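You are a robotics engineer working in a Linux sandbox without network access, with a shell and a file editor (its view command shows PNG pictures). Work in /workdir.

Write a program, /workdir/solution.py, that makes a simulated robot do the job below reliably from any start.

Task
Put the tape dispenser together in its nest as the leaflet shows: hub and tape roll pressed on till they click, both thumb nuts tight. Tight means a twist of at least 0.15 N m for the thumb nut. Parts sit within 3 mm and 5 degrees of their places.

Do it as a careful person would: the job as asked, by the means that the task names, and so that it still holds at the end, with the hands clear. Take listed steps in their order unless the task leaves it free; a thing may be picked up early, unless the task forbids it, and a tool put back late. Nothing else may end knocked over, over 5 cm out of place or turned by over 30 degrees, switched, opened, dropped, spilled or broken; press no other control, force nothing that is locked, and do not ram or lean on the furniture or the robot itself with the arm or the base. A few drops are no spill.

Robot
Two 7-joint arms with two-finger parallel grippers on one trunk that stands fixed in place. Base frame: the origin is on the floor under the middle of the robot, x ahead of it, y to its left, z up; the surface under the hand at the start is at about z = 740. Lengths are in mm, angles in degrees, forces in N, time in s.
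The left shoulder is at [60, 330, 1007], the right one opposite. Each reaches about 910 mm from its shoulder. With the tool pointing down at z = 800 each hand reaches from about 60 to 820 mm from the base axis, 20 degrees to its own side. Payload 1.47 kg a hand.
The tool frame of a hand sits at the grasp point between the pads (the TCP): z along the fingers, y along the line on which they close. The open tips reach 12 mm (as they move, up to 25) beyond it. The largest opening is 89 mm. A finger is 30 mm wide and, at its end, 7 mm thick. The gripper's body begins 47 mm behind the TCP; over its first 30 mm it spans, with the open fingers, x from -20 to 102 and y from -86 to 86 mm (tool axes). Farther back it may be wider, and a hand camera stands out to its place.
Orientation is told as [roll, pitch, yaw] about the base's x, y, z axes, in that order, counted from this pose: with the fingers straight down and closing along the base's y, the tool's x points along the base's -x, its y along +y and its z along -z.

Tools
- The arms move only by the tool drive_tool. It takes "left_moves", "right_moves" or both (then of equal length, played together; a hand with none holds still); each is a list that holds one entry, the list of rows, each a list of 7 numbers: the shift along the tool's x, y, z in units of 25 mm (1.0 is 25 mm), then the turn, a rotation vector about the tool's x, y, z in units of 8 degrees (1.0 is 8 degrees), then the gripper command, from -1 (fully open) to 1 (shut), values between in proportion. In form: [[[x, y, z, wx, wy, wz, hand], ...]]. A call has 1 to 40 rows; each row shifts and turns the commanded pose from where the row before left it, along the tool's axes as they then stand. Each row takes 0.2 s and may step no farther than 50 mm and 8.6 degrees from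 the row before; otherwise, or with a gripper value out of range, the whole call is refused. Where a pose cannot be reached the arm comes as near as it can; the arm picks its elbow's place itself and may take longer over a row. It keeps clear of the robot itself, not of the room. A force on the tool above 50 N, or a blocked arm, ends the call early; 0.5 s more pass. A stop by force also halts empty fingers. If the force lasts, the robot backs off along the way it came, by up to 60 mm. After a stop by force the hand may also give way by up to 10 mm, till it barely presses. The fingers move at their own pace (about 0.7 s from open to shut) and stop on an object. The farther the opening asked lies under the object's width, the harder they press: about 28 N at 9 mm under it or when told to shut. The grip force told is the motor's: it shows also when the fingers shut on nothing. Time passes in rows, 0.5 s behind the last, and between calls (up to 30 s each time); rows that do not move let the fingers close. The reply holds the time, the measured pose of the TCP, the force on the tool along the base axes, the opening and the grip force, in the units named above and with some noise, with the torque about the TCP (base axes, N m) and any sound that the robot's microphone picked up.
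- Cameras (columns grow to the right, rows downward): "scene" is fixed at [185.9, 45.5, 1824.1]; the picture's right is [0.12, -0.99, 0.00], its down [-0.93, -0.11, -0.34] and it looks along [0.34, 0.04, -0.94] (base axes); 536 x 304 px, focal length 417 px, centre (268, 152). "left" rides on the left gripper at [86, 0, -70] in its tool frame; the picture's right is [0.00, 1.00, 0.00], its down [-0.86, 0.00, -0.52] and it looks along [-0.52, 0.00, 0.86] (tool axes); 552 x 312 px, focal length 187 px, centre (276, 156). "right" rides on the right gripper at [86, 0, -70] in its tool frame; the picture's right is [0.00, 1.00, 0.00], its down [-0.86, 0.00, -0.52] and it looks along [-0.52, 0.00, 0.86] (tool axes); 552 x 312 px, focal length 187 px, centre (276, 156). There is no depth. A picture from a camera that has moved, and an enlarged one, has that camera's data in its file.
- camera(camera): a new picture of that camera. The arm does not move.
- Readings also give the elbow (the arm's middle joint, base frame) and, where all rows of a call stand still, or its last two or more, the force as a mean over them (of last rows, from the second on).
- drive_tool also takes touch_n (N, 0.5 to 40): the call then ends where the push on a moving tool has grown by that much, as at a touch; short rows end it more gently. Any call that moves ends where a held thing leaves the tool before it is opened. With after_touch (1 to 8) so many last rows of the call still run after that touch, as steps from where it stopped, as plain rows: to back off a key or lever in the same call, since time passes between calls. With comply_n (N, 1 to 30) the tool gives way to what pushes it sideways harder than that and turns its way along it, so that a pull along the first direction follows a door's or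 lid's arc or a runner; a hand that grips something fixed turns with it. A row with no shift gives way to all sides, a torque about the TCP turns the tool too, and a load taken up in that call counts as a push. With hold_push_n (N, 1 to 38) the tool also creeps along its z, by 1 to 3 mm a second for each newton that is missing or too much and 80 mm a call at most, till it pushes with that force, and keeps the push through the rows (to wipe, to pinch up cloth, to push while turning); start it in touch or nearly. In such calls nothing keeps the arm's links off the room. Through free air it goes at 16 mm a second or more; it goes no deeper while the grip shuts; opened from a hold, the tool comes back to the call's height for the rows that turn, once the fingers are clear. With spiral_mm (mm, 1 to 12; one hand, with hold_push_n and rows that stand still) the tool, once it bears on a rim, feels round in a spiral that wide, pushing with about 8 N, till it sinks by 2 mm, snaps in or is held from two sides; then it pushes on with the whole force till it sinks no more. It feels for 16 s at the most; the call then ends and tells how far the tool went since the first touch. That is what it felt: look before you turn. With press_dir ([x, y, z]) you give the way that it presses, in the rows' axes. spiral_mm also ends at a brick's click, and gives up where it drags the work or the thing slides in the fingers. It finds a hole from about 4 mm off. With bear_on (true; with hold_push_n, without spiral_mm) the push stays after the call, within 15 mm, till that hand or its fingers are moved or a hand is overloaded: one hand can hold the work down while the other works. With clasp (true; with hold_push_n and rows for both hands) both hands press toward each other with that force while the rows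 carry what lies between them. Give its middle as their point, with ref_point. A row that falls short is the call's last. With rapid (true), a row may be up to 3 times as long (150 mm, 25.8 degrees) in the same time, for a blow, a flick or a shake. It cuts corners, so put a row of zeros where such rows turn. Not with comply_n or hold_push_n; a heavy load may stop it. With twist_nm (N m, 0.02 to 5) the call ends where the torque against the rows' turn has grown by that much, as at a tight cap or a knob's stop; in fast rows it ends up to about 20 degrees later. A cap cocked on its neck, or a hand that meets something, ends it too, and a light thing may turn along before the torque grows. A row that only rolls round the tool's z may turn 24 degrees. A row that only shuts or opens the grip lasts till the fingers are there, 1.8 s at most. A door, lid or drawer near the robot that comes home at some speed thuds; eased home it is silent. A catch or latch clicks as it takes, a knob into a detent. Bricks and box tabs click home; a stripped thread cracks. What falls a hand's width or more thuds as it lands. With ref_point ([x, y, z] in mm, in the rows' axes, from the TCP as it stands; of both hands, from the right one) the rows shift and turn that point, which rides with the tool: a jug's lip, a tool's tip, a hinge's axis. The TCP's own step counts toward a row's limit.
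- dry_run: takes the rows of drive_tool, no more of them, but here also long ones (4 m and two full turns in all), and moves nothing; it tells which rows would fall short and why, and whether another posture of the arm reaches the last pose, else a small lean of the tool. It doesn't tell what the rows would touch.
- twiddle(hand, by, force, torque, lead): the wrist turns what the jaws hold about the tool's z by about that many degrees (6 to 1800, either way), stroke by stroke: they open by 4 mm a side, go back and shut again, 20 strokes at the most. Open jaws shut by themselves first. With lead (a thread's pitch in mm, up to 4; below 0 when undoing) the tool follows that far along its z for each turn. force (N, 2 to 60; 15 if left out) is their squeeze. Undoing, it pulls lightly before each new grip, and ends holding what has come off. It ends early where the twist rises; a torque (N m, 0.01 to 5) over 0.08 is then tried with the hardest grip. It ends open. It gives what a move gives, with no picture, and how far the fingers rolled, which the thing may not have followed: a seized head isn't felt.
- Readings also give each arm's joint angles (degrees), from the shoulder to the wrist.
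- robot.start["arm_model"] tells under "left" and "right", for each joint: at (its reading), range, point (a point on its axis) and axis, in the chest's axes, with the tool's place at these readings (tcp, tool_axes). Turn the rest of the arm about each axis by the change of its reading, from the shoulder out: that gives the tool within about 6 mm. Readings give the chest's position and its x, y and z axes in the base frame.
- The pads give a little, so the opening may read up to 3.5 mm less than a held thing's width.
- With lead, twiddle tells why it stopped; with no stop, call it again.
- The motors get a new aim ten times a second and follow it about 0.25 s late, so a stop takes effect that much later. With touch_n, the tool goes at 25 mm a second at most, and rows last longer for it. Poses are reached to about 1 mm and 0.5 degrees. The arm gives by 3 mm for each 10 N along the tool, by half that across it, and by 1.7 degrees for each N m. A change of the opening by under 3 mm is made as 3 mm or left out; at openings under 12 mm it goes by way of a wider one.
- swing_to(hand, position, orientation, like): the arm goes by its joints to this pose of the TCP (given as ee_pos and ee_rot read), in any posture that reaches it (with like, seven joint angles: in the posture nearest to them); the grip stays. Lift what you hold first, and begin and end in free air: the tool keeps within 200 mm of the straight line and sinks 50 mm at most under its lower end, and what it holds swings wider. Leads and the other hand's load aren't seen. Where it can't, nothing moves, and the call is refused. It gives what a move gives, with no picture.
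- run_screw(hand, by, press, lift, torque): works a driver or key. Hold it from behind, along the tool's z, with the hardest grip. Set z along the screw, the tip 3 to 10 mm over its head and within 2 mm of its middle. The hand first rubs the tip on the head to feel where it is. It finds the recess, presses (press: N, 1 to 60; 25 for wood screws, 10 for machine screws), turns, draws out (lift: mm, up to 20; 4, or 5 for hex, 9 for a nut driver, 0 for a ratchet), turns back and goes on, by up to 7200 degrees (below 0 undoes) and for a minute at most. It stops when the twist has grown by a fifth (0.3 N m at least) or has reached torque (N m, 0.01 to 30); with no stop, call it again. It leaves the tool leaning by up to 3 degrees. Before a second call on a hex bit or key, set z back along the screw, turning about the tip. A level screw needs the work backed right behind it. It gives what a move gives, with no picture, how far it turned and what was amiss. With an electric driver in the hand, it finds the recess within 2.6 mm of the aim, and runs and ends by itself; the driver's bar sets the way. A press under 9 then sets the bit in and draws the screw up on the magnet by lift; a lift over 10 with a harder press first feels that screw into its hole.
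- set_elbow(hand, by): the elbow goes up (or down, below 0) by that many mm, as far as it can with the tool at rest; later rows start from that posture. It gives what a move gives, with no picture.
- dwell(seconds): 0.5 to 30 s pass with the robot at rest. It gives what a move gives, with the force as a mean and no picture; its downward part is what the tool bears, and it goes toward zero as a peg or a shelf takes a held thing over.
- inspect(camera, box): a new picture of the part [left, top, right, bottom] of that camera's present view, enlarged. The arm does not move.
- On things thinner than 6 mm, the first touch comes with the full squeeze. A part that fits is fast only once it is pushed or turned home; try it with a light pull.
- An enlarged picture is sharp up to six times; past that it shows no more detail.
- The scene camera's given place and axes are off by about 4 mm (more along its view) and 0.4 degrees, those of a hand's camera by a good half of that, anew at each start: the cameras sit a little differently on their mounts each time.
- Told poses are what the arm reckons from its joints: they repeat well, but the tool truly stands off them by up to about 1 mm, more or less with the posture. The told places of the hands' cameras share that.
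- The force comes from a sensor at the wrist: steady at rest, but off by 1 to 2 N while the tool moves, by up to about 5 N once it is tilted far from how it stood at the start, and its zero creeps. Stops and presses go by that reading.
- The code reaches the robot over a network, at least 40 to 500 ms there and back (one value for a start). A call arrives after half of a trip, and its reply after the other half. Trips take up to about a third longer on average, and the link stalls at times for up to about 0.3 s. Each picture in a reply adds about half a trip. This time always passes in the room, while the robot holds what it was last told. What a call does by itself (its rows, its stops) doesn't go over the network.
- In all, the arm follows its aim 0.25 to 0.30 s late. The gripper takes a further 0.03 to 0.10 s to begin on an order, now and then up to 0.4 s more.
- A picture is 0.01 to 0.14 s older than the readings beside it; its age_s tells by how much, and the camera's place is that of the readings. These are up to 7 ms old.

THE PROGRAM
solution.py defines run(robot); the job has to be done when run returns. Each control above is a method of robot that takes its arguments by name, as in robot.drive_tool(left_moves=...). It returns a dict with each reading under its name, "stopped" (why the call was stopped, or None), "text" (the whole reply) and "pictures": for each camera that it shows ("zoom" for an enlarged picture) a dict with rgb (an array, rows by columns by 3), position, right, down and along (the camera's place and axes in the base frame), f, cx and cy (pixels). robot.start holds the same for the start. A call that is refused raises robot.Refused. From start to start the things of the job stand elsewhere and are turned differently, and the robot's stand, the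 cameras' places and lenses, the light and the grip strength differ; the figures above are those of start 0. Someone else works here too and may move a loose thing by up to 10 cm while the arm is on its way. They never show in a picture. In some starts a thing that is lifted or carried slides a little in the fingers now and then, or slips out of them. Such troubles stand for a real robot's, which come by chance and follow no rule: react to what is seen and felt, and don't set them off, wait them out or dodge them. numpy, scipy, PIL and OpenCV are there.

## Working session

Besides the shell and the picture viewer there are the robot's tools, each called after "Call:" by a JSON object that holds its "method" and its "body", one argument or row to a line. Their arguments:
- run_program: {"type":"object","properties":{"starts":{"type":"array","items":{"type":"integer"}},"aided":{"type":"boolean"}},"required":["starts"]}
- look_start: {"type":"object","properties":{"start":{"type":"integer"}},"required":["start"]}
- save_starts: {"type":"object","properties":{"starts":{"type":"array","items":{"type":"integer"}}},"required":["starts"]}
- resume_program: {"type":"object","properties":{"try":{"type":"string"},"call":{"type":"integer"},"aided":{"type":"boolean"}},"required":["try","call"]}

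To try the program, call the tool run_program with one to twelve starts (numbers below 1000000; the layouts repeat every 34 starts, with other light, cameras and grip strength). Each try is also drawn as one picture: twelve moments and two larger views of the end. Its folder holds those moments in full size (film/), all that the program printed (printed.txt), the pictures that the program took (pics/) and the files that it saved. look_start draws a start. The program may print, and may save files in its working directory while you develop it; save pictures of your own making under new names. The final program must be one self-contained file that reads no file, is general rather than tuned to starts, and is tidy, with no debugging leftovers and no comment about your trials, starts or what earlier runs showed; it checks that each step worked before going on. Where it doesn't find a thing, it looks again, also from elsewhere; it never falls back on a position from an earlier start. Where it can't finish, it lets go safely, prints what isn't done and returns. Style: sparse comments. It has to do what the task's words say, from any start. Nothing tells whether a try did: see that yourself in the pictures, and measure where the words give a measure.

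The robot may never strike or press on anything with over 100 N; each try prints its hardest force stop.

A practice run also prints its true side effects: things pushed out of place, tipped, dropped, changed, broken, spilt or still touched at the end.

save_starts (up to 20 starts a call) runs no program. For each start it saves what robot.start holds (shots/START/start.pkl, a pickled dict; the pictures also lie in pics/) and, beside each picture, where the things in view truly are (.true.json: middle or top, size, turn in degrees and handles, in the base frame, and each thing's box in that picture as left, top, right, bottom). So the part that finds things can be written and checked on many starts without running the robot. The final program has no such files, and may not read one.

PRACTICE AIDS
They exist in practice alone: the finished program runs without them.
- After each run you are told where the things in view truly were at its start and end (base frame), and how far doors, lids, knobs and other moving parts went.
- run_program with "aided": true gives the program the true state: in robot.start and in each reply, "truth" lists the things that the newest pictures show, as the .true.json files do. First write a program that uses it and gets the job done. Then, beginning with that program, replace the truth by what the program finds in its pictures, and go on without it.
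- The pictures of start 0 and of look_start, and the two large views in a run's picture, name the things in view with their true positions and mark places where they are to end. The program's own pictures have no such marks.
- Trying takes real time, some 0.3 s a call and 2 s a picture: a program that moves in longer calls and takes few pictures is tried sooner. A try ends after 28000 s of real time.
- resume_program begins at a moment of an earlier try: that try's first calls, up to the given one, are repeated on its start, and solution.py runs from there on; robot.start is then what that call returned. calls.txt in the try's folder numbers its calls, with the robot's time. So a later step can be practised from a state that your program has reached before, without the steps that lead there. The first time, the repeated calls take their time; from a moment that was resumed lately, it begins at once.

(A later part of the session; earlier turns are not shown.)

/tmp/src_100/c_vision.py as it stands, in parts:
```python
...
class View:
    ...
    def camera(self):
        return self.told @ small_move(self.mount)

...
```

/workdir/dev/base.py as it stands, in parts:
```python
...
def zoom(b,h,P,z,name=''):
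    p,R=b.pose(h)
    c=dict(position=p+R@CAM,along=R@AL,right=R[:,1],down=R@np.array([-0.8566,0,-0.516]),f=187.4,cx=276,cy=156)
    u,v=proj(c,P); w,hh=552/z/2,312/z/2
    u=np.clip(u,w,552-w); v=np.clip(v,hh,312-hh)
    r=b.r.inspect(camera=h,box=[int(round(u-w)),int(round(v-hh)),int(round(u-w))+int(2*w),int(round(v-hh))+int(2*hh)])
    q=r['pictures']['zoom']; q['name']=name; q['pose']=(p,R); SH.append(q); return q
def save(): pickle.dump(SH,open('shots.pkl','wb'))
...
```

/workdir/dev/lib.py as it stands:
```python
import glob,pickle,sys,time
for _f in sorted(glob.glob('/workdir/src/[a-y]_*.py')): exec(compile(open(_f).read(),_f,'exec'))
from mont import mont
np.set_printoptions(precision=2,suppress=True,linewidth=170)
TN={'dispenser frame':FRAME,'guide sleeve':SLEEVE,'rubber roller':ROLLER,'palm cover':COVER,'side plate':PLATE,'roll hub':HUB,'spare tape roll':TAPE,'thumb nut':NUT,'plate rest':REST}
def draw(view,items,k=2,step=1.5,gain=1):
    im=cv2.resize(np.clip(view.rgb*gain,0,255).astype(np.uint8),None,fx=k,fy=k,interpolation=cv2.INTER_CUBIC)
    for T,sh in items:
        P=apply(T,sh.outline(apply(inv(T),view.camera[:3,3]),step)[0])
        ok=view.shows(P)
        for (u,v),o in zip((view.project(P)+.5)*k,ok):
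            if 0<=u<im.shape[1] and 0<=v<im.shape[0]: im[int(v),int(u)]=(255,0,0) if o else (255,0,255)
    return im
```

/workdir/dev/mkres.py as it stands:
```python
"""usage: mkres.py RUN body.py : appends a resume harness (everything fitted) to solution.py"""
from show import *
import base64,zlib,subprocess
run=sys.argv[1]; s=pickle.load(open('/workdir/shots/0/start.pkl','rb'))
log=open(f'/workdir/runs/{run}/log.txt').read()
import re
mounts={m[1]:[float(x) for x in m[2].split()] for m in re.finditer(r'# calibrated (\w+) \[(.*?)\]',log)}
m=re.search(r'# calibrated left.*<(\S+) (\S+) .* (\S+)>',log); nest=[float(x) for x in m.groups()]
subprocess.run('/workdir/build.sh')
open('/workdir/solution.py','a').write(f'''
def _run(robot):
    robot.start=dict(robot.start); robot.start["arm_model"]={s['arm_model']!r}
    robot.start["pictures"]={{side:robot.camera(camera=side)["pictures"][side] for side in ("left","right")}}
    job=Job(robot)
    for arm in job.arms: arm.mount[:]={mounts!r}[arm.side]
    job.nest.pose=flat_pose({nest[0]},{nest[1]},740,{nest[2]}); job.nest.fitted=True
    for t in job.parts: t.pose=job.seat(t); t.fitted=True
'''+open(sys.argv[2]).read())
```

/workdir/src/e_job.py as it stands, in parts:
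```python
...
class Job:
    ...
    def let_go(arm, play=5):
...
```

```bash
cd /workdir/dev; cat ramp.py; python ramp.py 042 2>&1 | head -30; cd ../runs; for d in 062_*; do echo $d; cat $d/printed.txt; done; for d in 105 106 108 109 110 111; do echo "== $d"; cat ${d}_start180/printed.txt; done
```

```text
import glob,re,numpy as np
rows=[]
for f in sorted(glob.glob('/workdir/runs/0[346][1278]_*/log.txt')):
    L=open(f).read().splitlines(); seq=[];cur=[]
    for i,l in enumerate(L):
        if l.startswith('# stroke'):
            p=l.split(); th=float(p[2]); free=p[4]=='True'
            m=re.findall(r'\[([^\]]*)\]',L[i-1])
            if len(m)<4: continue
            tq=float(m[3].split(',')[2])
            if cur and th<cur[-1][0]-500: seq.append(cur); cur=[]
            cur.append((th,free,tq))
    if cur: seq.append(cur)
    if len(seq)>=2:
        o=[]
        for s in (seq[0],seq[-1]):
            k=next((i for i,x in enumerate(s) if not x[1]),len(s)-1)
            o.append(' '.join('%d%s%d'%(x[0],':' if x[1] else '!',round(100*x[2])) for x in s[k-1:k+2])+' ..%d'%s[-1][0])
        print(f.split('/')[3][9:],' | '.join(o))
107 2147:-4 2178!-22 2187!-6 ..2209 | 2012:-3 2154!-5 2168:7 ..2196
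112 2137:0 2165!-4 2179:13 ..2208 | 1875:-2 2011!-5 2024:0 ..2189
114 1828:-4 1867!-4 1881:1 ..2217 | 1586:-4 1683!-5 1697:-3 ..2193
115 2164:3 2201!-11 2208!0 ..2223 | 1868:2 1899!-2 1912:2 ..2175
116 2144:0 2186!-4 2200:24 ..2227 | 2016:0 2094!4 2108:2 ..2208
117 1617:-2 1657!0 1671:2 ..2210 | 2157:6 2161!-4 2175:14 ..2202
118 2161:0 2171!-15 2184:33 ..2210 | 2156:7 2168!-4 2182:8 ..2217
119 1892:0 1935!-2 1949:1 ..2197 | 2019:1 2157!-7 2171:13 ..2200
120 2175:2 2192!-15 2205:30 ..2232 | 2017:4 2144!-6 2158:11 ..2185
121 2097:-2 2134!-6 2147:1 ..2175 | 2013:1 2141!-5 2154:11 ..2183
122 1901:0 1945!-8 1958:-1 ..2218 | 2018:0 2157!-7 2171:8 ..2200
143 2109:-4 2150!-7 2164:2 ..2191 | 2014:1 2138!-4 2152:7 ..2179
123 2109:-1 2166!-2 2180:23 ..2207 | 2010:-2 2135!-6 2149:6 ..2178
124 2160:3 2185!-16 2199:22 ..2225 | 2015:0 2132!-3 2146:2 ..8907
125 2134:1 2176!-1 2189:26 ..2217 | 2016:0 2141!-2 2155:11 ..2183
126 2161:3 2168!-3 2181:23 ..2209 | 1724:1 1800!-4 1814:1 ..2185
127 2164:0 2201!-8 2212!-3 ..2241 | 2017:-1 2144!-5 2158:6 ..2187
128 1746:1 1785!-1 1799:1 ..2217 | 1727:-2 1840!-5 1854:0 ..2191
129 2149:-3 2181!-17 2195:16 ..2222 | 2016:1 2158!-4 2171:6 ..2199
130 1831:-3 1874!-5 1888:0 ..2196 | 1872:3 1931!-4 1945:1 ..2192
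131 1830:3 1871!-4 1885:1 ..2192 | 1872:5 2014!-1 2028:4 ..2187
132 2153:1 2187!-20 2196!-3 ..2217 | 2012:-2 2135!-4 2149:5 ..2177
134 1747:-3 1784!-3 1798:-2 ..2225 | 1872:-1 1900!3 1914:1 ..2199
135 1647:1 1680!-2 1694:2 ..2205 | 2011:3 2146!-4 2160:10 ..2188
136 1925:1 1963!0 1976:4 ..2204 | 2012:6 2142!0 2155:15 ..2183
137 2117:-2 2172!-2 2186:18 ..2213 | 2011:-2 2151!-9 2165:14 ..2192
138 2173:-1 2204!-12 2207!-6 ..2221 | 2016:0 2137!-5 2151:7 ..2197
139 2164:-1 2192!-12 2195!-7 ..2200 | 2015:-2 2140!-5 2154:7 ..2182
140 2182:4 2188!-18 2198!-4 ..2223 | 2012:-2 2134!-5 2148:10 ..2175
141 2140:2 2170!-21 2179!-2 ..2200 | 2016:1 2158!-5 2172:7 ..2200
062_start174

A 2057:1 2117:1 2178:2 2181:1! 2182:1! 2182:1 2182:1 2182:1 2181:1! 
B 2141:3! 2161:3! 2189:3 2202:3 2213:3 2212:3! 062_start175

B 2162:4 2257:4! 2272:4! 2306:4 2309:4 2311:4 2310:4! 
A 2049:5 2058:5! 2087:5! 2115:5 2138:5 2159:4 2158:4! 062_start176

A 2019:2 2084:2 2127:1! 2157:2 2167:2! 2172:2! 2173:2 2173:2 2173:2 2171:2! 
B 2145:3! 2169:3! 2210:4 2219:4 2230:4 2230:4! 062_start177

B 2154:4! 2184:4 2259:4! 2267:4! 2304:4 2318:4 2325:4 2325:4! 
A 1959:5! 1989:5 1992:5! 2021:5 2022:5! 2050:5 2051:5! 2058:5! 2091:5 2117:5 2126:5 2125:5! 062_start178

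B 2159:4 2258:4! 2267:4! 2288:4 2305:4 2319:4 2318:4! 
B 2519:4! 2519:4! 2528:4 2532:4 2535:4 2534:4! 
B 2519:4! 2521:4! 2530:4 2534:4 2538:4 2537:4! 
B 2878:4! 2879:4! 2890:4 2894:4 2897:4 2896:4! the thumb nut does not get tight
062_start179

A 2047:1 2113:1 2167:2! 2171:2! 2172:2 2172:2 2172:2 2171:2! 
B 2142:3! 2172:3! 2195:4 2214:4 2224:4 2223:4! == 105
2026(1,16)
poke [-1.3 -0.6  4. ] 1.3 d0/8 s1/36 -> d0/8 s2/36
2026(2,16)
2070(1,16):-2
2115(1,16):-2
2123(1,16):0 2131(2,16):1 2139(2,16):0 2147(2,16):1 2155(2,16):0 2163(2,16):2 2171(2,15):5
2157(1,15):-20 2143(2,16):3 2129(2,16):2 2115(1,16):-2
2123(1,16):-2 2131(1,16):-1 2139(2,16):2 2147(2,16):0 2155(2,16):2 2163(2,16):0 2171(2,15):5
2157(1,15):-19 2143(2,16):2 2129(2,16):2 2115(1,16):3
2123(1,16):-1 2130(1,16):-1 2139(2,16):0 2147(2,16):2 2154(2,16):2 2163(2,16):-1 2170(2,15):4
== 106
2083(1,16):-2
2139(2,16):-3
2145(2,16):0 2151(2,16):0 2139(2,16):1
at (-69, 4, 69.5) room 0 
at (-96, -8, 61) room 0 
at (-81, 15, 61) room 0 
== 108
2127(3,16):4
at (-69, 4, 69.5) room 6 False [-0.2 -0.2  0.7]
hold [ 0.1 -0.1  7.1] [594.1  98.1 846.6] 2127(2,15)
2134(3,15):9 2140(3,15):15 2146(3,15):15
2146(3,15):8 2147(3,15):15
2132(3,15):-3
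2119(2,15):2
hold [-1.2  0.5 25. ] [594.2  98.3 846.3] 2120(2,15)
2128(2,15):2 2134(3,15):9 2139(3,15):18
2143(3,15):15 2146(3,15):17
2131(3,15):-6
2117(2,15):-2
2136(3,15):14
2144(3,15):17 2148(3,15):17 2152(3,15):17 2155(3,15):18
2161(3,15):26 2161(3,15):19 2161(3,15):12
2161(3,15):-11 2160(3,15):-22
2164(3,15):6 2168(3,15):8 2172(3,15):7
2170(3,15):-3 2167(4,16):-3 2163(4,16):-4 2161(3,15):-3
== 109
2127(3,16):4
2147(3,15):6 2168(3,15):7
poke [-4.2 -3.  10.7] 1.5 d1/9 s2/36 -> d0/8 s3/35
2171(3,15):8 2173(3,15):8
poke [-8.1 -5.7 24.5] 1.6 d2/10 s1/36 -> d0/8 s3/35
2174(4,15):8 2175(4,15):8
2176(4,15):8 2177(4,15):8 2179(4,15):8
2176(4,15):-2 2173(4,15):-2 2170(3,15):-2 2167(3,15):-5 2164(3,15):-3 2161(3,15):-3
== 110
2160(3,15)
2164(3,15):5 2168(3,15):7 2172(3,15):7
2173(4,15):7 2175(4,15):9 2178(4,15):8
2180(4,15):6 2184(4,15):7
2183(4,15):-3 2181(4,15):-4 2180(4,15):-1 2178(4,15):-2 2176(4,15):-2 2175(4,15):-1 2173(4,15):-2 2172(4,15):-1
2168(3,15):-4 2165(3,15):-3 2163(3,15):-2 2159(3,15):-3 2156(3,15):-2 2153(3,15):-3
== 111
2160(3,15)
2165(3,15):10/6
at (-69, 4, 69.5) room 6 False [ 0.2 -0.   0.7]
hold [-0.8  0.3  9.9] [595.   98.  846.7] 2165(3,15)
2167(3,15):29/25 2170(3,15):31/25 2172(3,15):35/30
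hold [-0.3 -0.5 23.5] [595.   98.1 846.3] 2172(3,15)
2172(3,15):16/15 2173(3,15):28/23 2173(3,15):33/29
hold [-0.8  0.3 34.7] [594.9  98.4 846.1] 2173(3,15)
2173(3,15):13/12 2173(3,15):28/22 2173(3,15):33/27
2174(4,15):11/7 2176(4,15):9/8 2178(4,16):18/10
2176(4,15):-12/-2 2175(4,15):-8/-4 2173(4,15):-5/-2 2171(3,15):-5/-3 2169(3,15):-4/-1 2167(3,15):-7/-3
```

```bash
cd /workdir/runs; for d in 070 071 076; do echo "=== $d"; head -2 ${d}_start180/calls.txt; awk '/for t in job.parts: t.pose=job.seat/{f=1;next} f' ${d}_start180/solution.py | tail -32 | cut -c1-210; sed -n 1,12p ${d}_start180/log.txt | grep -E 'thumb|side|t=' | cut -c1-150; done
```

```text
=== 070
1 2.2 s drive_tool
2 3.9 s drive_tool
    job.leaflet = apply(flat_pose(job.nest.pose[0, 3] + 215, job.nest.pose[1, 3], 740, 0), LEAFLET)
    play = Arm.play; st = {'nut': job.parts[-1]}
    def seen(arm):
        t = robot.camera(camera=arm.side).get('truth') or []
        n = min((x for x in t if x['name'] == 'thumb nut'), key=lambda x: np.hypot(*(x['centre'][:2] - arm.tool[:2, 3])))
        return n, ''.join(str(x['tilt']) for x in t if x['name'] in ('side plate', 'dispenser frame'))
    def play2(self, poses, **k):
        if 'twist_nm' in k and 'y' not in st:
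            st.update(y=seen(self)[0]['yaw'], s=0)
        r = play(self, poses, **k)
        if 'twist_nm' in k and st['nut'].turned > 1950:
            tq = [l for l in _LOG if 'twist_nm' in l][-1].split('] [')[3].split(']')[0].split(',')[2]
            n, pl = seen(self)
            guess = st['s'] or st['nut'].turned
            st['s'] = guess + (st['y'] - n['yaw'] - guess + 90) % 360 - 90
            print('%d:%s%s(%d,%d)' % (st['s'], pl, '' if r else '!', round(100 * float(tq)), round(self.force[2])), end=' ')
        return r
    Arm.play = play2
    job.persist(job.install, job.parts[-1])
    job.persist(job.install, job.cover)
    job.park()
1 camera camera=left -> t=None  | 
  truth side plate (594.0, 81.0, 816.0) tilt 1 yaw -90.0
  truth thumb nut (631.0, 58.0, 825.0) tilt 0 yaw -122.0
  truth thumb nut (558.0, 93.0, 818.0) tilt 0 yaw -131.0
=== 071
1 2.2 s drive_tool
2 3.9 s drive_tool
    job.leaflet = apply(flat_pose(815, 20, 740, 0), LEAFLET)
    arm = min(job.arms, key=lambda a: a.tool[2, 3]); other = job.arms[arm is job.arms[0]]
    first = arm.tool.copy(); st = {'s': 0}
    def truth():
        t = robot.camera(camera=arm.side)['truth']
        n = min((x for x in t if x['name'] == 'thumb nut'), key=lambda x: np.hypot(*(x['centre'][:2] - first[:2, 3])))
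        st['s'] += (st.get('y', n['yaw']) - n['yaw'] + 150) % 360 - 150; st['y'] = n['yaw']
        return '%d%s' % (st['s'], str([(x['tilt'], int(x['centre'][2]) - 800) for x in t if x['name'] == 'side plate']).replace(' ', '')[1:-1])
    def turn_by(n, step):
        arm.jaws(0); o = []
        for i in range(n):
            arm.play([arm.aim @ flat_pose(0, 0, a / 360, a) for a in steps(0, step, 4 if abs(step) < 30 else 20)[1:]])
            tq = robot.dwell(seconds=0.5)[arm.side + '_wrist_torque'][2]
            o.append('%s:%d' % (truth(), round(100 * tq)))
        arm.jaws(27); arm.play([first @ flat_pose(0, 0, 0, a) for a in steps(n * step, 0, 22)]); print(*o)
    arm.asked_gap = 27; truth()
    def fine(n, step, push):
        if push: arm.bear(push)
        arm.jaws(0); o = []
        for i in range(n):
            r = robot.drive_tool(**{arm.side + '_moves': [[[0, 0, 0, 0, 0, step / 8, 1]]]}); arm.aim = arm.aim @ flat_pose(0, 0, 0, step)
            o.append('%s:%d' % (truth().split('(')[0], round(100 * r[arm.side + '_wrist_torque'][2])))
        arm.jaws(27); arm.play([first @ flat_pose(0, 0, 0, a) for a in steps(n * step, 0, 22)]); print(*o)
    first = first @ flat_pose(0, 0, 0, 20); arm.move(first)
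    fine(16, -1, 8); fine(16, -1, 8)
    first = first @ flat_pose(0, 0, 0, -20); arm.move(first)
    fine(12, 2, 8); fine(12, 2, 8); fine(12, 2, 8)
1 camera camera=left -> t=None  | 
  truth side plate (594.0, 80.0, 815.0) tilt 5 yaw -90.0
  truth thumb nut (631.0, 58.0, 819.0) tilt 1 yaw 17.0
  truth thumb nut (557.0, 93.0, 818.0) tilt 0 yaw -131.0
=== 076
1 2.2 s drive_tool
2 3.9 s drive_tool
        st['s'] += (st.get('y', n['yaw']) - n['yaw'] + 150) % 360 - 150; st['y'] = n['yaw']
        return '%d%s' % (st['s'], str([(x['tilt'], int(x['centre'][2]) - 800) for x in t if x['name'] == 'side plate']).replace(' ', '')[1:-1])
    def at(arm, nut, yaw, s=0, up=0):
        job.let_go(arm)
        T = pointing_down(apply(nut.pose, (4 + up + tip_reach(27)) * UP), yaw)
        job.travel(arm, job.aloft(T)); arm.asked_gap = 29; arm.settle(raised(T, 16)); arm.feel(-16 * UP)
        st.clear(); st.update(s=s, arm=arm, first=T); truth()
    def turn_by(n, step):
        arm, first = st['arm'], st['first']
        arm.jaws(0); o = []
        for i in range(n):
            arm.play([arm.aim @ flat_pose(0, 0, a / 360, a) for a in steps(0, step, 4 if abs(step) < 30 else 20)[1:]])
            tq = robot.dwell(seconds=0.5)[arm.side + '_wrist_torque'][2]
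            o.append('%s:%d' % (truth(), round(100 * tq)))
        arm.jaws(27); arm.play([first @ flat_pose(0, 0, 0, a) for a in steps(n * step, 0, 22)]); print(*o)
    def plate_truth(a):
        return ' '.join('%s%d/%d' % (x['name'][0], x['tilt'], x['centre'][2] - 780) for x in robot.camera(camera=a.side)['truth'] if x['name'] in ('side plate', 'dispenser frame'))
    def rib(moves):
        for arm in job.arms: job.let_go(arm)
        plate = job.plate
        plan = job.plan(plate, plate.pose, [plate.pose])
        a = plan.arm; grasp = plate.pose @ plan.hold
        job.travel(a, job.aloft(grasp)); a.asked_gap = 22; a.settle(raised(grasp, 16)); a.feel(-16 * UP); f0 = a.force; a.jaws(0)
        F = plate.pose @ flat_pose(*RIB_MIDDLE, 0, RIB_HEADING); G = a.aim
        for m in moves:
            T = F @ pose(m[:3], turn(m[3:] or (0, 0, 0))) @ inv(F) @ G
            a.play(a.line(a.aim, T, 2) + [T] * 2)
            print(m, np.round((a.force - f0) @ F[:3, :3], 1), plate_truth(a), end='; ')
        a.move(G); job.let_go(a, 8); print()
    R = job.arms[1]
    st.update(s=2381, arm=R, first=R.tool.copy()); R.asked_gap = 27; truth()
    turn_by(10, -6); turn_by(10, -6)
1 camera camera=left -> t=None  | 
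  truth side plate (594.0, 80.0, 815.0) tilt 5 yaw -91.0
  truth thumb nut (631.0, 57.0, 819.0) tilt 1 yaw 18.0
  truth thumb nut (558.0, 93.0, 818.0) tilt 0 yaw -130.0
2 camera camera=right -> t=None  | 
```

```bash
cd /workdir/dev; tail -2 ../runs/042_start180/calls.txt; grep -n '# stroke' ../runs/042_start180/log.txt | tail -9 | cut -c1-100; grep -B1 '# stroke' ../runs/042_start180/log.txt | grep drive | tail -8 | cut -c1-60
cat head_y.py head_z.py head_w.py - > /tmp/body.py <<'EOF'
    from collections import Counter
    def watch(n, dt=0.5):
        seen = {}
        for _ in range(n):
            robot.dwell(seconds=dt)
            for x in robot.camera(camera='right')['truth']:
                k = x['name'].split()[-1] + (str(int(x['centre'][0] > 600)) if 'nut' in x['name'] else '')
                seen.setdefault(k, []).append('%d/%d' % (x['yaw'], x['tilt']))
        for k, v in seen.items():
            if k not in ('rest', 'hub', 'roll'): print(k, *[a + ('x%d' % c if c > 1 else '') for a, g in groupby(v) for c in [len(list(g))]])
    job.let_go(R)
    watch(14); watch(4, 20)
EOF
python mkres.py 042_start180 /tmp/body.py
```

```text
611 887.0 s drive_tool
612 890.4 s drive_tool
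742:# stroke 1728.43 144.05 True [-0.10 0.80 -0.40] 22.40 
747:# stroke 1872.38 143.95 True [0.00 0.40 0.40] 22.90 
752:# stroke 2016.43 144.05 True [0.00 -0.70 -0.30] 22.90 
757:# stroke 2152.68 136.25 False [-0.30 1.20 -0.10] 22.90 
762:# stroke 2181.14 28.45 False [-0.80 0.10 0.60] 22.40 
767:# stroke 2194.99 13.85 True [-1.70 -1.90 0.20] 22.40 
772:# stroke 2208.84 13.85 True [-1.40 -0.50 0.10] 22.40 
777:# stroke 2222.69 13.85 True [0.30 0.10 0.50] 22.90 
782:# stroke 2223.44 0.75 False [-0.30 0.80 0.10] 22.90 
555 drive_tool right_moves=8 twist_nm=0.12 -> t=793.5 [631.4
559 drive_tool right_moves=25 twist_nm=0.12 -> t=803.4 [631.
563 drive_tool right_moves=25 twist_nm=0.12 -> t=814.5 [630.
567 drive_tool right_moves=16 twist_nm=0.18 -> t=824.8 [631.
571 drive_tool right_moves=8 twist_nm=0.35 -> t=832.0 [631.7
575 drive_tool right_moves=8 twist_nm=0.35 -> t=838.1 [631.2
579 drive_tool right_moves=8 twist_nm=0.35 -> t=844.7 [631.2
583 drive_tool right_moves=16 twist_nm=0.18 -> t=849.0 [631.
```

Call:
{"method": "resume_program", "body": {
  "try": "042_start180",
  "call": 585,
  "aided": true
}}

```text
start 180: the program ran to its end; ended at 955 s after 39 calls; force stops 0; side effects: none; picture: runs/113_start180/film.png
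truly, at the start (base frame, mm): dispenser frame middle [416.0, 262.0, 776.0], turned -143.0 degrees; guide sleeve middle [556.0, 239.0, 765.0], turned 126.0 degrees; rubber roller middle [731.0, 214.0, 765.0], turned -168.0 degrees; palm cover middle [726.0, 89.0, 765.0], turned 161.0 degrees; side plate middle [364.0, -199.0, 746.0], turned 56.0 degrees; roll hub middle [495.0, -119.0, 759.0], turned 26.0 degrees; spare tape roll middle [584.0, -340.0, 764.0], turned 0.0 degrees; thumb nut middle [748.0, -318.0, 746.0], turned 178.0 degrees; thumb nut middle [598.0, -257.0, 746.0], turned -106.0 degrees
truly, at the end (base frame, mm): dispenser frame middle [593.0, 41.0, 788.0], turned -90.0 degrees; guide sleeve middle [545.0, 68.0, 783.0], turned 113.0 degrees; rubber roller middle [557.0, 93.0, 783.0], turned 102.0 degrees; palm cover middle [626.0, 14.0, 783.0], turned -93.0 degrees; side plate middle [594.0, 80.0, 815.0], turned -90.0 degrees; roll hub middle [590.0, 15.0, 777.0], turned 40.0 degrees; spare tape roll middle [590.0, 15.0, 784.0], turned 30.0 degrees; thumb nut middle [631.0, 58.0, 819.0], turned -169.0 degrees; thumb nut middle [557.0, 93.0, 818.0], turned -131.0 degrees; plate rest middle [710.0, -130.0, 747.0], turned -90.0 degrees; dispenser leaflet middle [906.0, 19.0, 873.0], turned -90.0 degrees
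frame -90/0x14
sleeve 113/0x14
roller 102/0x14
cover -93/0x14
plate -90/4x14
nut1 -169/0x14
nut0 -131/0x14
leaflet -90/0x14
frame -90/0x4
sleeve 113/0x4
roller 102/0x4
cover -93/0x4
plate -90/4x4
nut1 -169/0x4
nut0 -131/0x4
leaflet -90/0x4
```

```bash
cd /workdir; awk '/def tighten/{f=1} /def cover_angle/{f=0} f' /tmp/src_100/e_job.py; awk '/def steer/{f=1} /def jaws/{f=0} f' /tmp/src_100/d_arm.py; ls -d runs/099* runs/100* runs/094*; for d in runs/100_*; do echo "$d $(cat $d/printed.txt | tr '\n' ' ' | cut -c1-150)"; done
```

```text
    def tighten(self, nut):
        """Runs the nut down in strokes that keep the fingers clear of the plate's rib, till it is tight."""
        if nut.turned:
            self.persist(self.reseat, self.plate)
            self.rise(nut)
        grip = GRIPS[NUT][0]
        gap = grip.width + grip.play
        arcs = [(arm, [T for _, T in run]) for arm, rated in self.stances(nut, apply(nut.pose, 4 * UP), gap, 3)
                for free, run in groupby(rated, lambda r: bool(r[0])) if free]
        arm, arc_poses = max(arcs, key=lambda a: min(len(a[1]), 49) - abs(a[0].roll(a[1][len(a[1]) // 2])) / 100
                             - np.linalg.norm(a[1][0] - a[0].aim) / 200)
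        middle, stroke = arc_poses[len(arc_poses) // 2], min(3 * (len(arc_poses) - 1), 144)
        self.travel(arm, self.aloft(middle))
        first = middle @ flat_pose(0, 0, 0, -stroke / 2)

        def thread_left():
            return max(THREAD - nut.turned / 360, 0)

        def twist(angle, step, torque, push=0):
            """One stroke. Tells whether it met that torque."""
            nonlocal first
            unloaded = arm.force
            if push:
                arm.bear(push)
                note("bear", arm.tool[:3, 3] - first[:3, 3], arm.force - unloaded)
            arm.jaws(0)
            free = arm.play([arm.aim @ flat_pose(0, 0, a / 360, a) for a in steps(0, angle, step)], twist_nm=torque)
            angle = turn_vector(first[:3, :3].T @ arm.tool[:3, :3])[2]
            nut.turned += angle
            note("stroke", nut.turned, angle, free, arm.force - unloaded, arm.gap, arm.heard)
            if abs(arm.gap - grip.width) > 3 or not (free or "torque" in arm.stopped):
                raise Trouble("the thumb nut has jumped")
            if free and not push:
                first = pose(0.1 * np.clip(arm.force - unloaded, -3, 3) * (1, 1, 0)) @ first
            arm.jaws(gap)
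            arm.play([raised(first, thread_left()) @ flat_pose(0, 0, 0, a) for a in steps(angle, 0, 22)])
            arm.aim = raised(arm.aim, 0.5 * (arm.tool - arm.aim)[2, 3])
            return not free

        arm.asked_gap = gap + 2
        arm.settle(raised(first, 20))
        if not arm.feel((thread_left() - 20) * UP):
            raise Trouble("the fingers met something at the thumb nut")
        limit, stiff = max(nut.turned + 180, (THREAD + 0.5) * 360), False
        while nut.turned < limit and not stiff:
            stiff = twist(stroke, 23 if thread_left() > 1 else 6, 0.12) and twist(30, 2, TIGHT)
        if stiff and nut is self.parts[-1]:
            # This nut draws the plate askew and jams on it, unless a fingertip holds the plate level.
            first = min((pointing_down(first[:3, 3], heading(nut.pose[:, 0]) + yaw) for yaw in (82, -98)),
                        key=lambda T: abs(arm.roll(T)))
            arm.move(first)
            stalls = []
            while len(stalls) < 20 and stalls[-3:] != [True] * 3:
                stalls.append(twist(24, 2, 0.3, 9))
        for _ in range(2 * stiff):
            twist(40, 2, 0.5)
        tight = stiff and twist(30, 2, TIGHT)
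        self.let_go(arm)
        if not (tight and self.seated() and (self.rise(nut) < 2 or thread_left() < 0.5)):
            raise Trouble("the thumb nut does not get tight")

    def steer(self, more, give, **push):
        """Pushes down by `more` newtons, at `give` mm for each, steering against the way the arm bends."""
        outward = self.outward(self.tool)
        shift = 0.2 * self.force * (1, 1, 0) - more * (0.27 * outward + give * UP)
        T = pose(self.aim[:3, 3] + shift, turn(0.06 * more * np.cross(UP, outward)) @ self.aim[:3, :3])
        return self.play(self.line(self.aim, T, 1.2) + [T] * 2, **push)

    def bear(self, force):
        """Brings the fingertips down on what lies close under them, with a light force."""
        force += self.force[2]
        if not self.feel(-8 * UP, 3, 1.5):
            for _ in range(2):
                self.steer(force - self.force[2], 0.55)

    def press(self, done):
        """Presses down ever harder till `done`."""
        start = self.aim
        for force in (8, 14, 20, 25, 30, 34, 38, 40, 42):
            push = {"hold_push_n": force, "bear_on": True} if force <= 38 else {}
            if not self.steer(force - self.force[2], 0 if push else 0.7, **push) or done():
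                break
        self.play(self.line(self.aim, raised(start, 0.85 * max(self.force[2], 0)), 6))
        self.aim = start

runs/094_start180
runs/099_start180
runs/100_start179
runs/100_start179 The dispenser is assembled. 
```

```bash
cd /workdir/runs; grep -A0 -B1 '# stroke' 100_start179/log.txt | grep -v '^--' | tail -56 | paste - - | python3 -c "
import sys,re
for l in sys.stdin:
    m=re.findall(r'\[([^\]]*)\]',l); p=l.split('# stroke')[1].split()
    print(p[0],p[1],p[2],m[3].split(',')[2],m[-1],end=' | ')
"; echo; grep -E 'TROUBLE|seated' 100_start179/log.txt | cut -c1-150; head -c 600 099_start180/printed.txt; head -c 600 094_start180/printed.txt; grep -c . 099_start180/log.txt; tail -3 099_start180/log.txt | cut -c1-200
```

```text
grep: 100_start179/log.txt: No such file or directory
grep: 100_start179/log.txt: No such file or directory
grep: 099_start180/log.txt: No such file or directory
tail: cannot open '099_start180/log.txt' for reading: No such file or directory
```

```bash
cd /workdir/runs; ls 100_start179 099_start180 094_start180; tail -2 100_start179/calls.txt; cat 063_start175/printed.txt; for d in 052 053 055 056 057 058 059 060; do echo "== $d"; cut -c1-260 ${d}_start180/printed.txt; done
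```

```text
094_start180:
calls.txt
film
film.png
log.txt
notes.pkl
pics
printed.txt
solution.py

099_start180:
calls.txt
film
film.png
printed.txt
solution.py

100_start179:
calls.txt
film
film.png
pics
printed.txt
solution.py
749 1342.6 s drive_tool
750 1343.9 s drive_tool
[(0,88),(4,15)]0 grip 27.5 179.0 [556.   95.  841.6]
A 2:18 2:18 2:17 2:16 2:16 2:16 2:19 2:19
1
== 052
[{'name': 'dispenser frame', 'centre': [594.0, 42.0, 788.0], 'size': [144.0, 110.0, 73.0], 'yaw': -90.0, 'tilt': 0, 'foot_top_z': [752.0, 825.0]}, {'name': 'side plate', 'centre': [594.0, 81.0, 815.0], 'size': [64.0, 91.0, 13.0], 'yaw': -90.0, 'tilt': 5, 'foot
True 790.2795344968068
True 791.1414310972237
== 053
5 [-1.8  0.7  4.2] 846.8 [(4, [594.0, 81.0, 815.0], [806.0, 825.0])]
10 [-4.7 -1.4 10.1] 846.8 [(3, [594.0, 81.0, 815.0], [806.0, 825.0])]
20 [-7.3 -4.1 20.6] 846.8 [(2, [595.0, 83.0, 816.0], [808.0, 824.0])]
30 [-10.3  -5.6  30.4] 846.8 [(1, [596.0, 83.0, 816.0], [809.0, 823.0])]
[(5, [594.0, 81.0, 815.0], [805.0, 826.0])]
2 [(5, [594.0, 81.0, 815.0], [805.0, 826.0])]
10 [(5, [594.0, 81.0, 815.0], [805.0, 826.0])]
30 [(5, [594.0, 81.0, 815.0], [805.0, 826.0])]
== 055
(1,16,8,23)0 grip 27.7 109.0
(1,16,8,24)81 -0.02
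(1,16,8,23)88:3 96:2 104:3 (2,16,8,24)112:2 (2,16,7,24)120:3 128:3 (3,16,7,24)136:1 144:2 (3,16,6,25)152:1 160:0 168:2 (4,16,6,25)176:0 (4,16,7,26)184:3 192:3 200:2 [-2.7, -0.5, -1.6]
(3,16,8,25)208:2 216:3 224:3 (4,16,8,25)232:3 (4,17,8,27)240:1 248:4 (4,17,8,26)256:4 264:5 272:11 (4,17,8,27)279:9 (4,18,8,27)285:12 (4,17,8,27)292:21 299:19 (4,17,8,26)306:20 312:22 [-0.3, 0.2, -0.5]
315:19 317:19 318:16 319:19 (4,17,8,27)323:26 326:21 (4,18,8,27)329:21 329:17 330:23 (4,18,8,28)331:29 (4,18,8,27)333:27 333:14 333:19 (4,17,8,27)334:31 335:29 [-0.5, 0.2, -0.5]
335
== 056
[(0,88),(1,16)]0 grip 27.7 109.0 [631.5  57.7 841.8]
pre [(0,89),(2,16)]121:2 [(0,88),(4,17)]241:1
6 [(0,89),(4,17)]313:25 [(0,88),(4,17)]321:11 [(0,88),(4,18)]329:17 332:24 [(0,88),(4,17)]335:25 [(0,89),(4,17)]338:26
24 [(0,88),(4,17)]339:30 340:27 341:25 [(0,89),(4,17)]343:21 345:15 [(0,88),(4,17)]346:21
346
== 057
[(0,88),(1,16)]0 grip 27.7 109.0 [631.5  57.7 841.8]
24 [(0,89),(2,16)]121:-3 [(0,88),(4,17)]241:-1 312:27 315:24 [(0,89),(4,17)]318:23 [(0,88),(4,17)]321:7 324:15 326:16 [(0,89),(4,17)]328:15 [(0,88),(4,18)]330:20
329
== 058
[(0,88),(1,16)]0 grip 27.7 109.0 [631.5  57.7 841.8]
pre [(0,89),(2,16)]121:-3 [(0,88),(4,17)]241:-1
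314 [0.01, -0.09, 0.21] [-0.4, -0.3, -0.8] None
[(0,88),(4,18)]330 [-0.05, -0.07, 0.22] [0.0, -2.4, -0.4] None
[(0,88),(4,17)]335 [-0.04, -0.06, 0.27] [0.1, -2.3, -0.5] None
340 [-0.01, -0.06, 0.34] [0.0, -0.9, -0.5] None
347 [-0.04, -0.06, 0.23] [-0.1, -1.2, -0.7] None
[(0,89),(4,17)]354 [-0.07, -0.08, 0.17] [-0.1, -2.4, -0.7] None
[(0,88),(4,17)]359 [-0.06, -0.05, 0.22] [-0.1, -0.2, -0.8] None
[(0,89),(4,17)]365 [-0.09, -0.04, 0.2] [-2.5, -1.0, -0.7] None
[(0,88),(4,17)]365
== 059
[(0,88),(4,17)]0 grip 28.0 104.0 [631.4  58.1 842.2]
5 0.3  | 9 0.32  | [(0,89),(4,17)]12 0.27  | [(0,88),(4,17)]13 0.24  | 15 0.19  | 17 0.08  | [(0,89),(4,17)]19 0.18  | 21 0.18  | [(0,88),(4,17)]23 0.2  | 25 0.24  | 25
== 060
[(0,88),(4,17)]0 grip 28.0 79.0 [631.4  58.1 841.6]
[(0,89),(4,17)]-3:-21 -4:-18 -4:-18 [(0,88),(4,17)]-5:-15 -6:-16 -6:-10 -6:-15 -7:-17 -8:-23 -9:-27 -10:-24 [(0,89),(4,17)]-11:-22 [(0,89),(4,18)]-12:-22 -13:-16 -13:-21 -14:-18 -15:-16 -15:-15 -16:-12 -16:-9 [(0,89),(5,18)]-16:-17 -17:-26 -18:-22 -20:-33
[(0,88),(5,18)]-20
```

View /workdir/runs/100_start179/film.png

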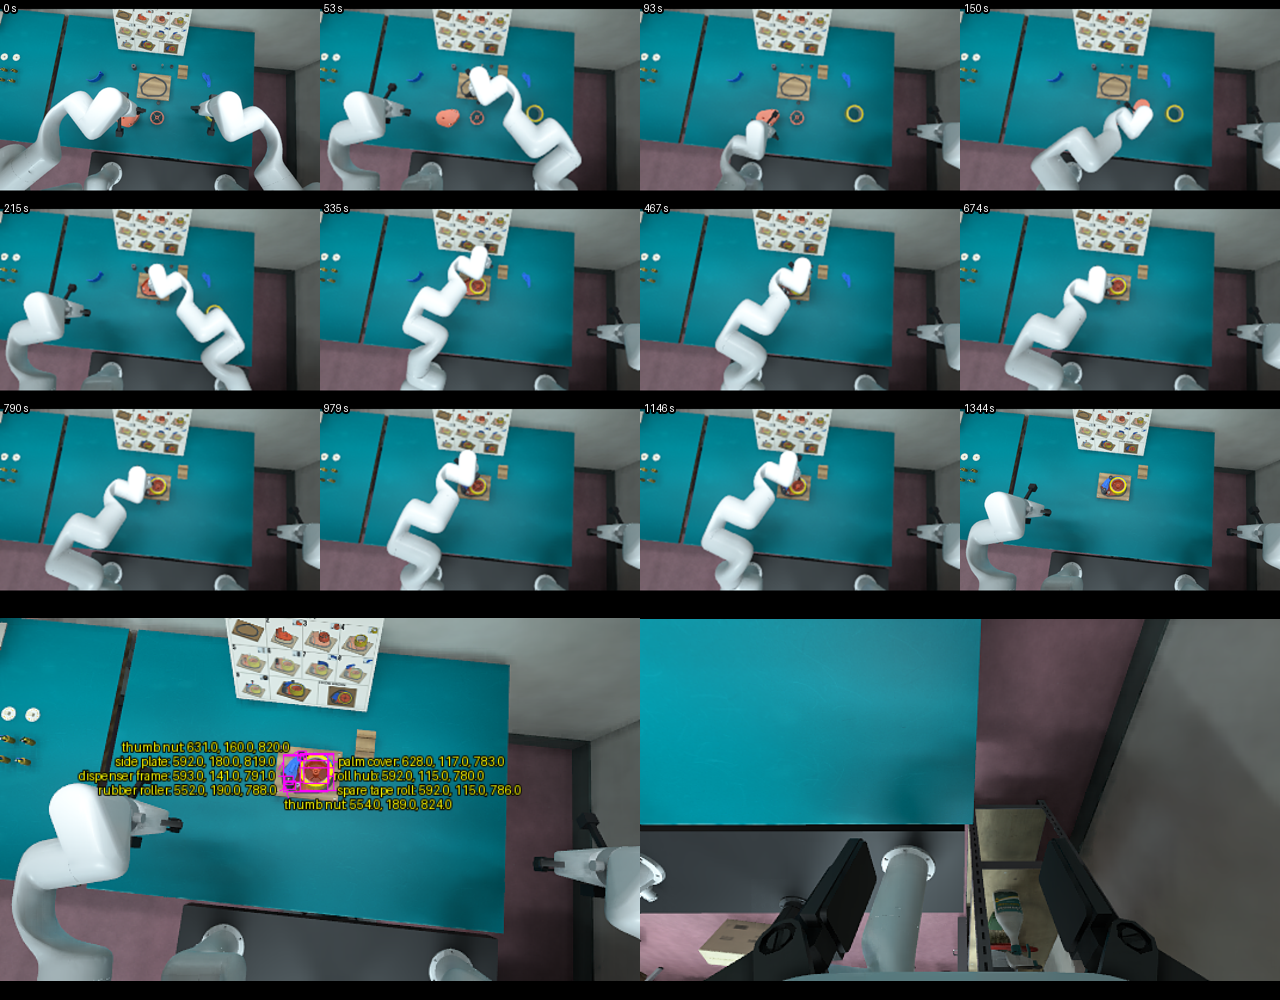

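```bash
cd /workdir/runs; for d in 04[3-9]_* 0[5-9]?_start180 1??_start180; do if awk '/for t in job.parts: t.pose=job.seat/{f=1;next} f' $d/solution.py | grep -vE 'def ' | grep -qE 'side_cam\(|\.look\(|inspect'; then echo "$d $(ls $d/pics | grep -c 'zoom.*png')"; fi; done; ls -lt ../dev/*.png /tmp/*.png | head; cat ../dev/tilt2.py | head -20
```

```text
050_start180 3
051_start180 4
052_start180 3
054_start180 5
086_start180 12
090_start180 9
094_start180 6
095_start180 3
096_start180 5
098_start180 13
099_start180 0
101_start180 13
-rw-r--r-- 1 agent agent 1721051 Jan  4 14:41 ../dev/a.png
-rw-r--r-- 1 agent agent  872426 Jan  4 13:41 ../dev/b.png
-rw-r--r-- 1 agent agent 1758342 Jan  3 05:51 ../dev/d.png
-rw-r--r-- 1 agent agent 1894973 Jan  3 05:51 ../dev/c.png
-rw-r--r-- 1 agent agent 2399317 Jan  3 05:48 ../dev/m2.png
-rw-r--r-- 1 agent agent 2921666 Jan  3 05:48 ../dev/m1.png
-rw-r--r-- 1 agent agent 2741498 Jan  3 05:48 ../dev/m0.png
from lib import *
import json,re
from PIL import Image
def views(run,base):
    log=open(f'/workdir/runs/{base}/log.txt').read()
    mounts={m[1]:np.array([float(x) for x in m[2].split()]) for m in re.finditer(r'# calibrated (\w+) \[(.*?)\]',log)}
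    out=[]
    for f,side in zip(sorted(glob.glob(f'/workdir/runs/{run}*/pics/*zoom.png'))[-3:],('right','left','left')):
        p=json.load(open(f[:-3]+'json')); p['rgb']=np.array(Image.open(f).convert('RGB'))
        out.append(View(p,np.ones(3),mounts[side],[]))
    return out
def edge_z(v,P,z0,z1,sign):
    zs=np.arange(z0,z1,0.02); Q=np.c_[np.tile(P[:2],(len(zs),1)),zs]
    uv=v.project(Q).astype(np.float32)
    im=cv2.GaussianBlur(v.rgb.astype(np.float32),(7,1),2)
    c=cv2.remap(im,uv[None,:,0],uv[None,:,1],cv2.INTER_CUBIC)[0]
    b=(c[:,2]-c[:,0])/(c.sum(1)+30)
    from scipy.ndimage import gaussian_filter1d as g
    d=sign*g(b,5,order=1); return zs[np.argmax(d)]
F=flat_pose(590.2,15.2,752,-90)ls: cannot access '099_start180/pics': No such file or directory
ls: cannot access '/tmp/*.png': No such file or directory
```

```bash
cd /workdir/runs; python3 -c "
import glob
from PIL import Image
fs=sorted(glob.glob('054_start180/pics/*zoom.png'))[-4:]+sorted(glob.glob('096_start180/pics/*zoom.png'))[-2:]
ims=[Image.open(f).convert('RGB') for f in fs]; print([i.size for i in ims])
W=760;H=430
m=Image.new('RGB',(2*W,3*H))
for k,i in enumerate(ims): m.paste(i.resize((W,H)),(k%2*W,k//2*H))
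m.save('../dev/a.png')"; awk '/for t in job.parts: t.pose=job.seat/{f=1;next} f' 054_start180/solution.py | cut -c1-200
```

```text
[(552, 312), (552, 312), (552, 312), (552, 312), (552, 312), (552, 312)]
    job.leaflet = apply(flat_pose(815, 20, 740, 0), LEAFLET)
    arm = job.arms[1]
    job.let_go(arm)
    job.travel(arm, pointing_down((640, 20, 980), 0, 80) @ pose(-arm.eye[:3, 3]) @ pose((0, 0, -30)))
    for y0, y1 in ((230, 10), (30, -190)):
        for z0, z1 in ((880, 1005), (745, 890)):
            arm.look(np.array([(815 + 0.48 * (z - 740), y, z) for y in (y0, y1) for z in (z0, z1)]))
```

View /workdir/dev/a.png

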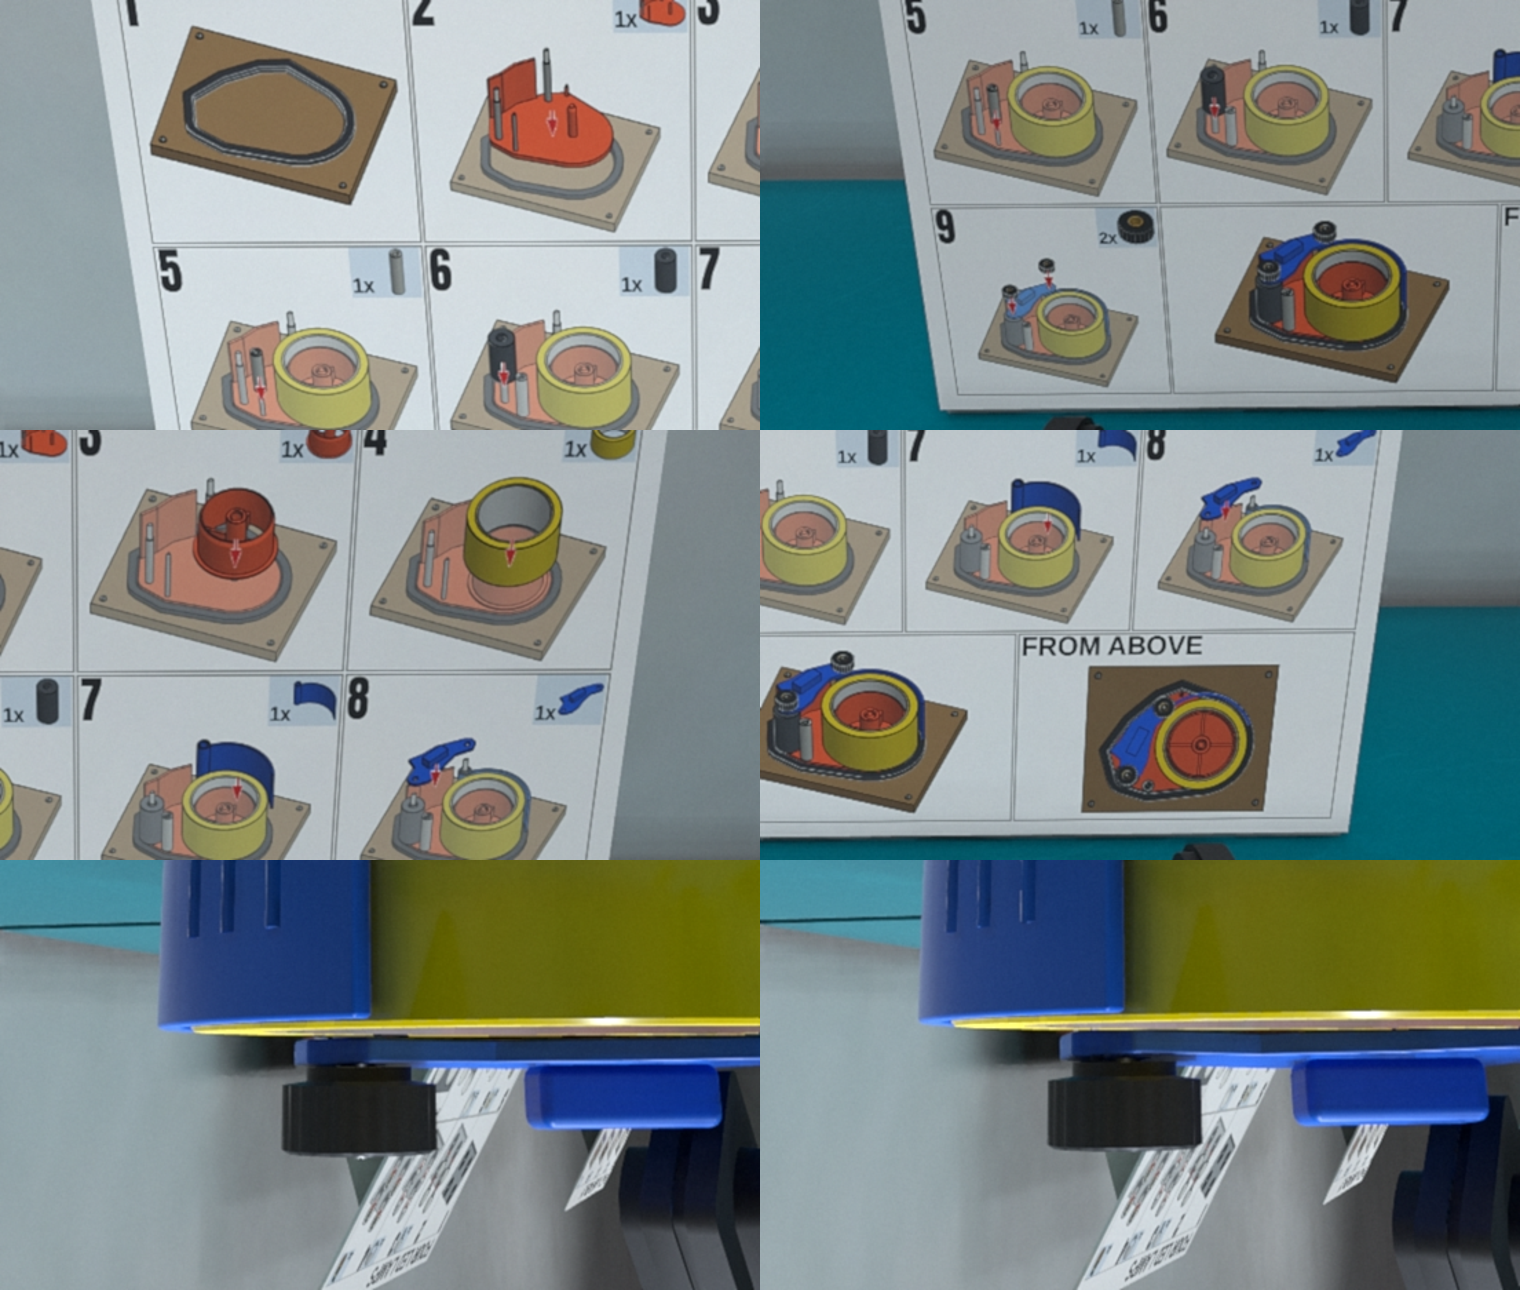

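```bash
cd /workdir/runs; for d in 087 074 103 105 108 110 102; do echo "== $d"; awk '/for t in job.parts: t.pose=job.seat/{f=1;next} f' ${d}_start180/solution.py | python3 -c "
import sys
o=[];ind=False
for l in sys.stdin:
    if l.startswith('    def '): ind=True; continue
    if l.startswith('     ') and ind: continue
    ind=False
    if not any(k in l for k in ('job.leaflet =','A, B =','st = {','HP =','L, R =','Arm.steer')): print(l.rstrip()[:240])
"; done
```

```text
== 087
    R.asked_gap = 27
    first = raised(R.tool, 3); R.move(first)
    st.update(s=2016, arm=R, first=first); truth()
    turn_by(1, 125); b = st['s']; a = 2172
    for k in range(2):
        at(R, A, -45, a); turn_by(2, -18); st['first'] = st['first'] @ flat_pose(0, 0, 0, -40); R.move(st['first'])
        for _ in range(3 + k): turn_by(3, 14)
        a = st['s']
        if k == 0:
            at(R, B, -20, b); turn_by(1, 35)
== 074
    at(job.arms[1], A, -25)
    turn_by(6, 6); turn_by(6, 6); turn_by(10, -3); turn_by(8, 6)
== 103
    R.asked_gap = 27
    first = pointing_down(R.tool[:3, 3] + 3 * UP, 65); R.move(first)
    st.update(s=1990, arm=R, first=first); truth()
    turn_by(1, 130); b = st['s']; job.let_go(R)
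    f0 = two_hands(first, b)
    F = job.frame.pose @ flat_pose(-57, 39, 57, RIB_HEADING); G = R.aim
    for k, (roll, pitch, push) in enumerate(((3.6, 1.0, 2), (4.5, 0.0, 3), (3.0, 2.2, 3))):
        T = F @ pose((0, 0, 0), turn((roll, pitch, 0))) @ inv(F) @ G
        R.play(R.line(R.aim, T, 1) + [T] * 2); hold(R, push, f0)
        if k: turn_by(3, -8); turn_by(3, -8)
        turn_by(3, 10 if k == 0 else 8); turn_by(3, 8)
== 105
    R.asked_gap = 27
    first = R.tool.copy(); st.update(s=2026, arm=R, first=first); print(truth())
    poke(R, (*(np.array(RIB_MIDDLE) + PLATE_AT), 69), -25, 4)
    R.move(job.aloft(first)); R.asked_gap = 29; R.settle(raised(first, 16)); R.feel(-16 * UP); print(truth())
    turn_by(1, 45); turn_by(1, 45); turn_by(7, 8)
    for k in range(2):
        st['first'] = first @ flat_pose(0, 0, 0, 56); R.move(st['first']); turn_by(4, -14)
        st['first'] = first; R.move(first); turn_by(7, 8)
== 108
    R.asked_gap = 27
    first = raised(R.tool, 2.5); R.move(first); st.update(s=2003, arm=R, first=first); truth()
    turn_by(1, 124)
    st['first'] = pointing_down(first[:3, 3], -38); R.move(st['first'])
    c = press_at((-69, 4, 69.5))
    for f in (8, 26):
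        hold(L, f, c[0]); probe((8, 6, 6)); probe((5, 4)); probe((-15,)); probe((-14,))
    probe((20,)); probe((8, 4, 4, 4)); probe((6, 6, 6)); probe((-4, -4))
    leave(c)
    probe((4, 4, 4)); probe((-3, -3, -3, -3))
== 110
    R.asked_gap = 27; L.asked_gap = 0
    st.update(s=2161, arm=R, first=R.tool.copy()); truth()
    L.withdraw(8 * UP); L.move(pose((0, 60, 6)) @ L.aim); print(truth())
    probe((4, 4, 4)); probe((4, 4, 4)); probe((10, 10)); probe((-2, -2, -2, -2, -2, -2, -2, -2)); probe((-3, -3, -3, -3, -3, -3))
== 102
    R.asked_gap = 27
    first = pointing_down(R.tool[:3, 3] + 3 * UP, 113); R.move(first)
    st.update(s=2016, arm=R, first=first); truth()
    turn_by(1, 100)
    for _ in range(6): bear_by(8, 16)
    turn_by(4, 6); turn_by(3, -3)
```

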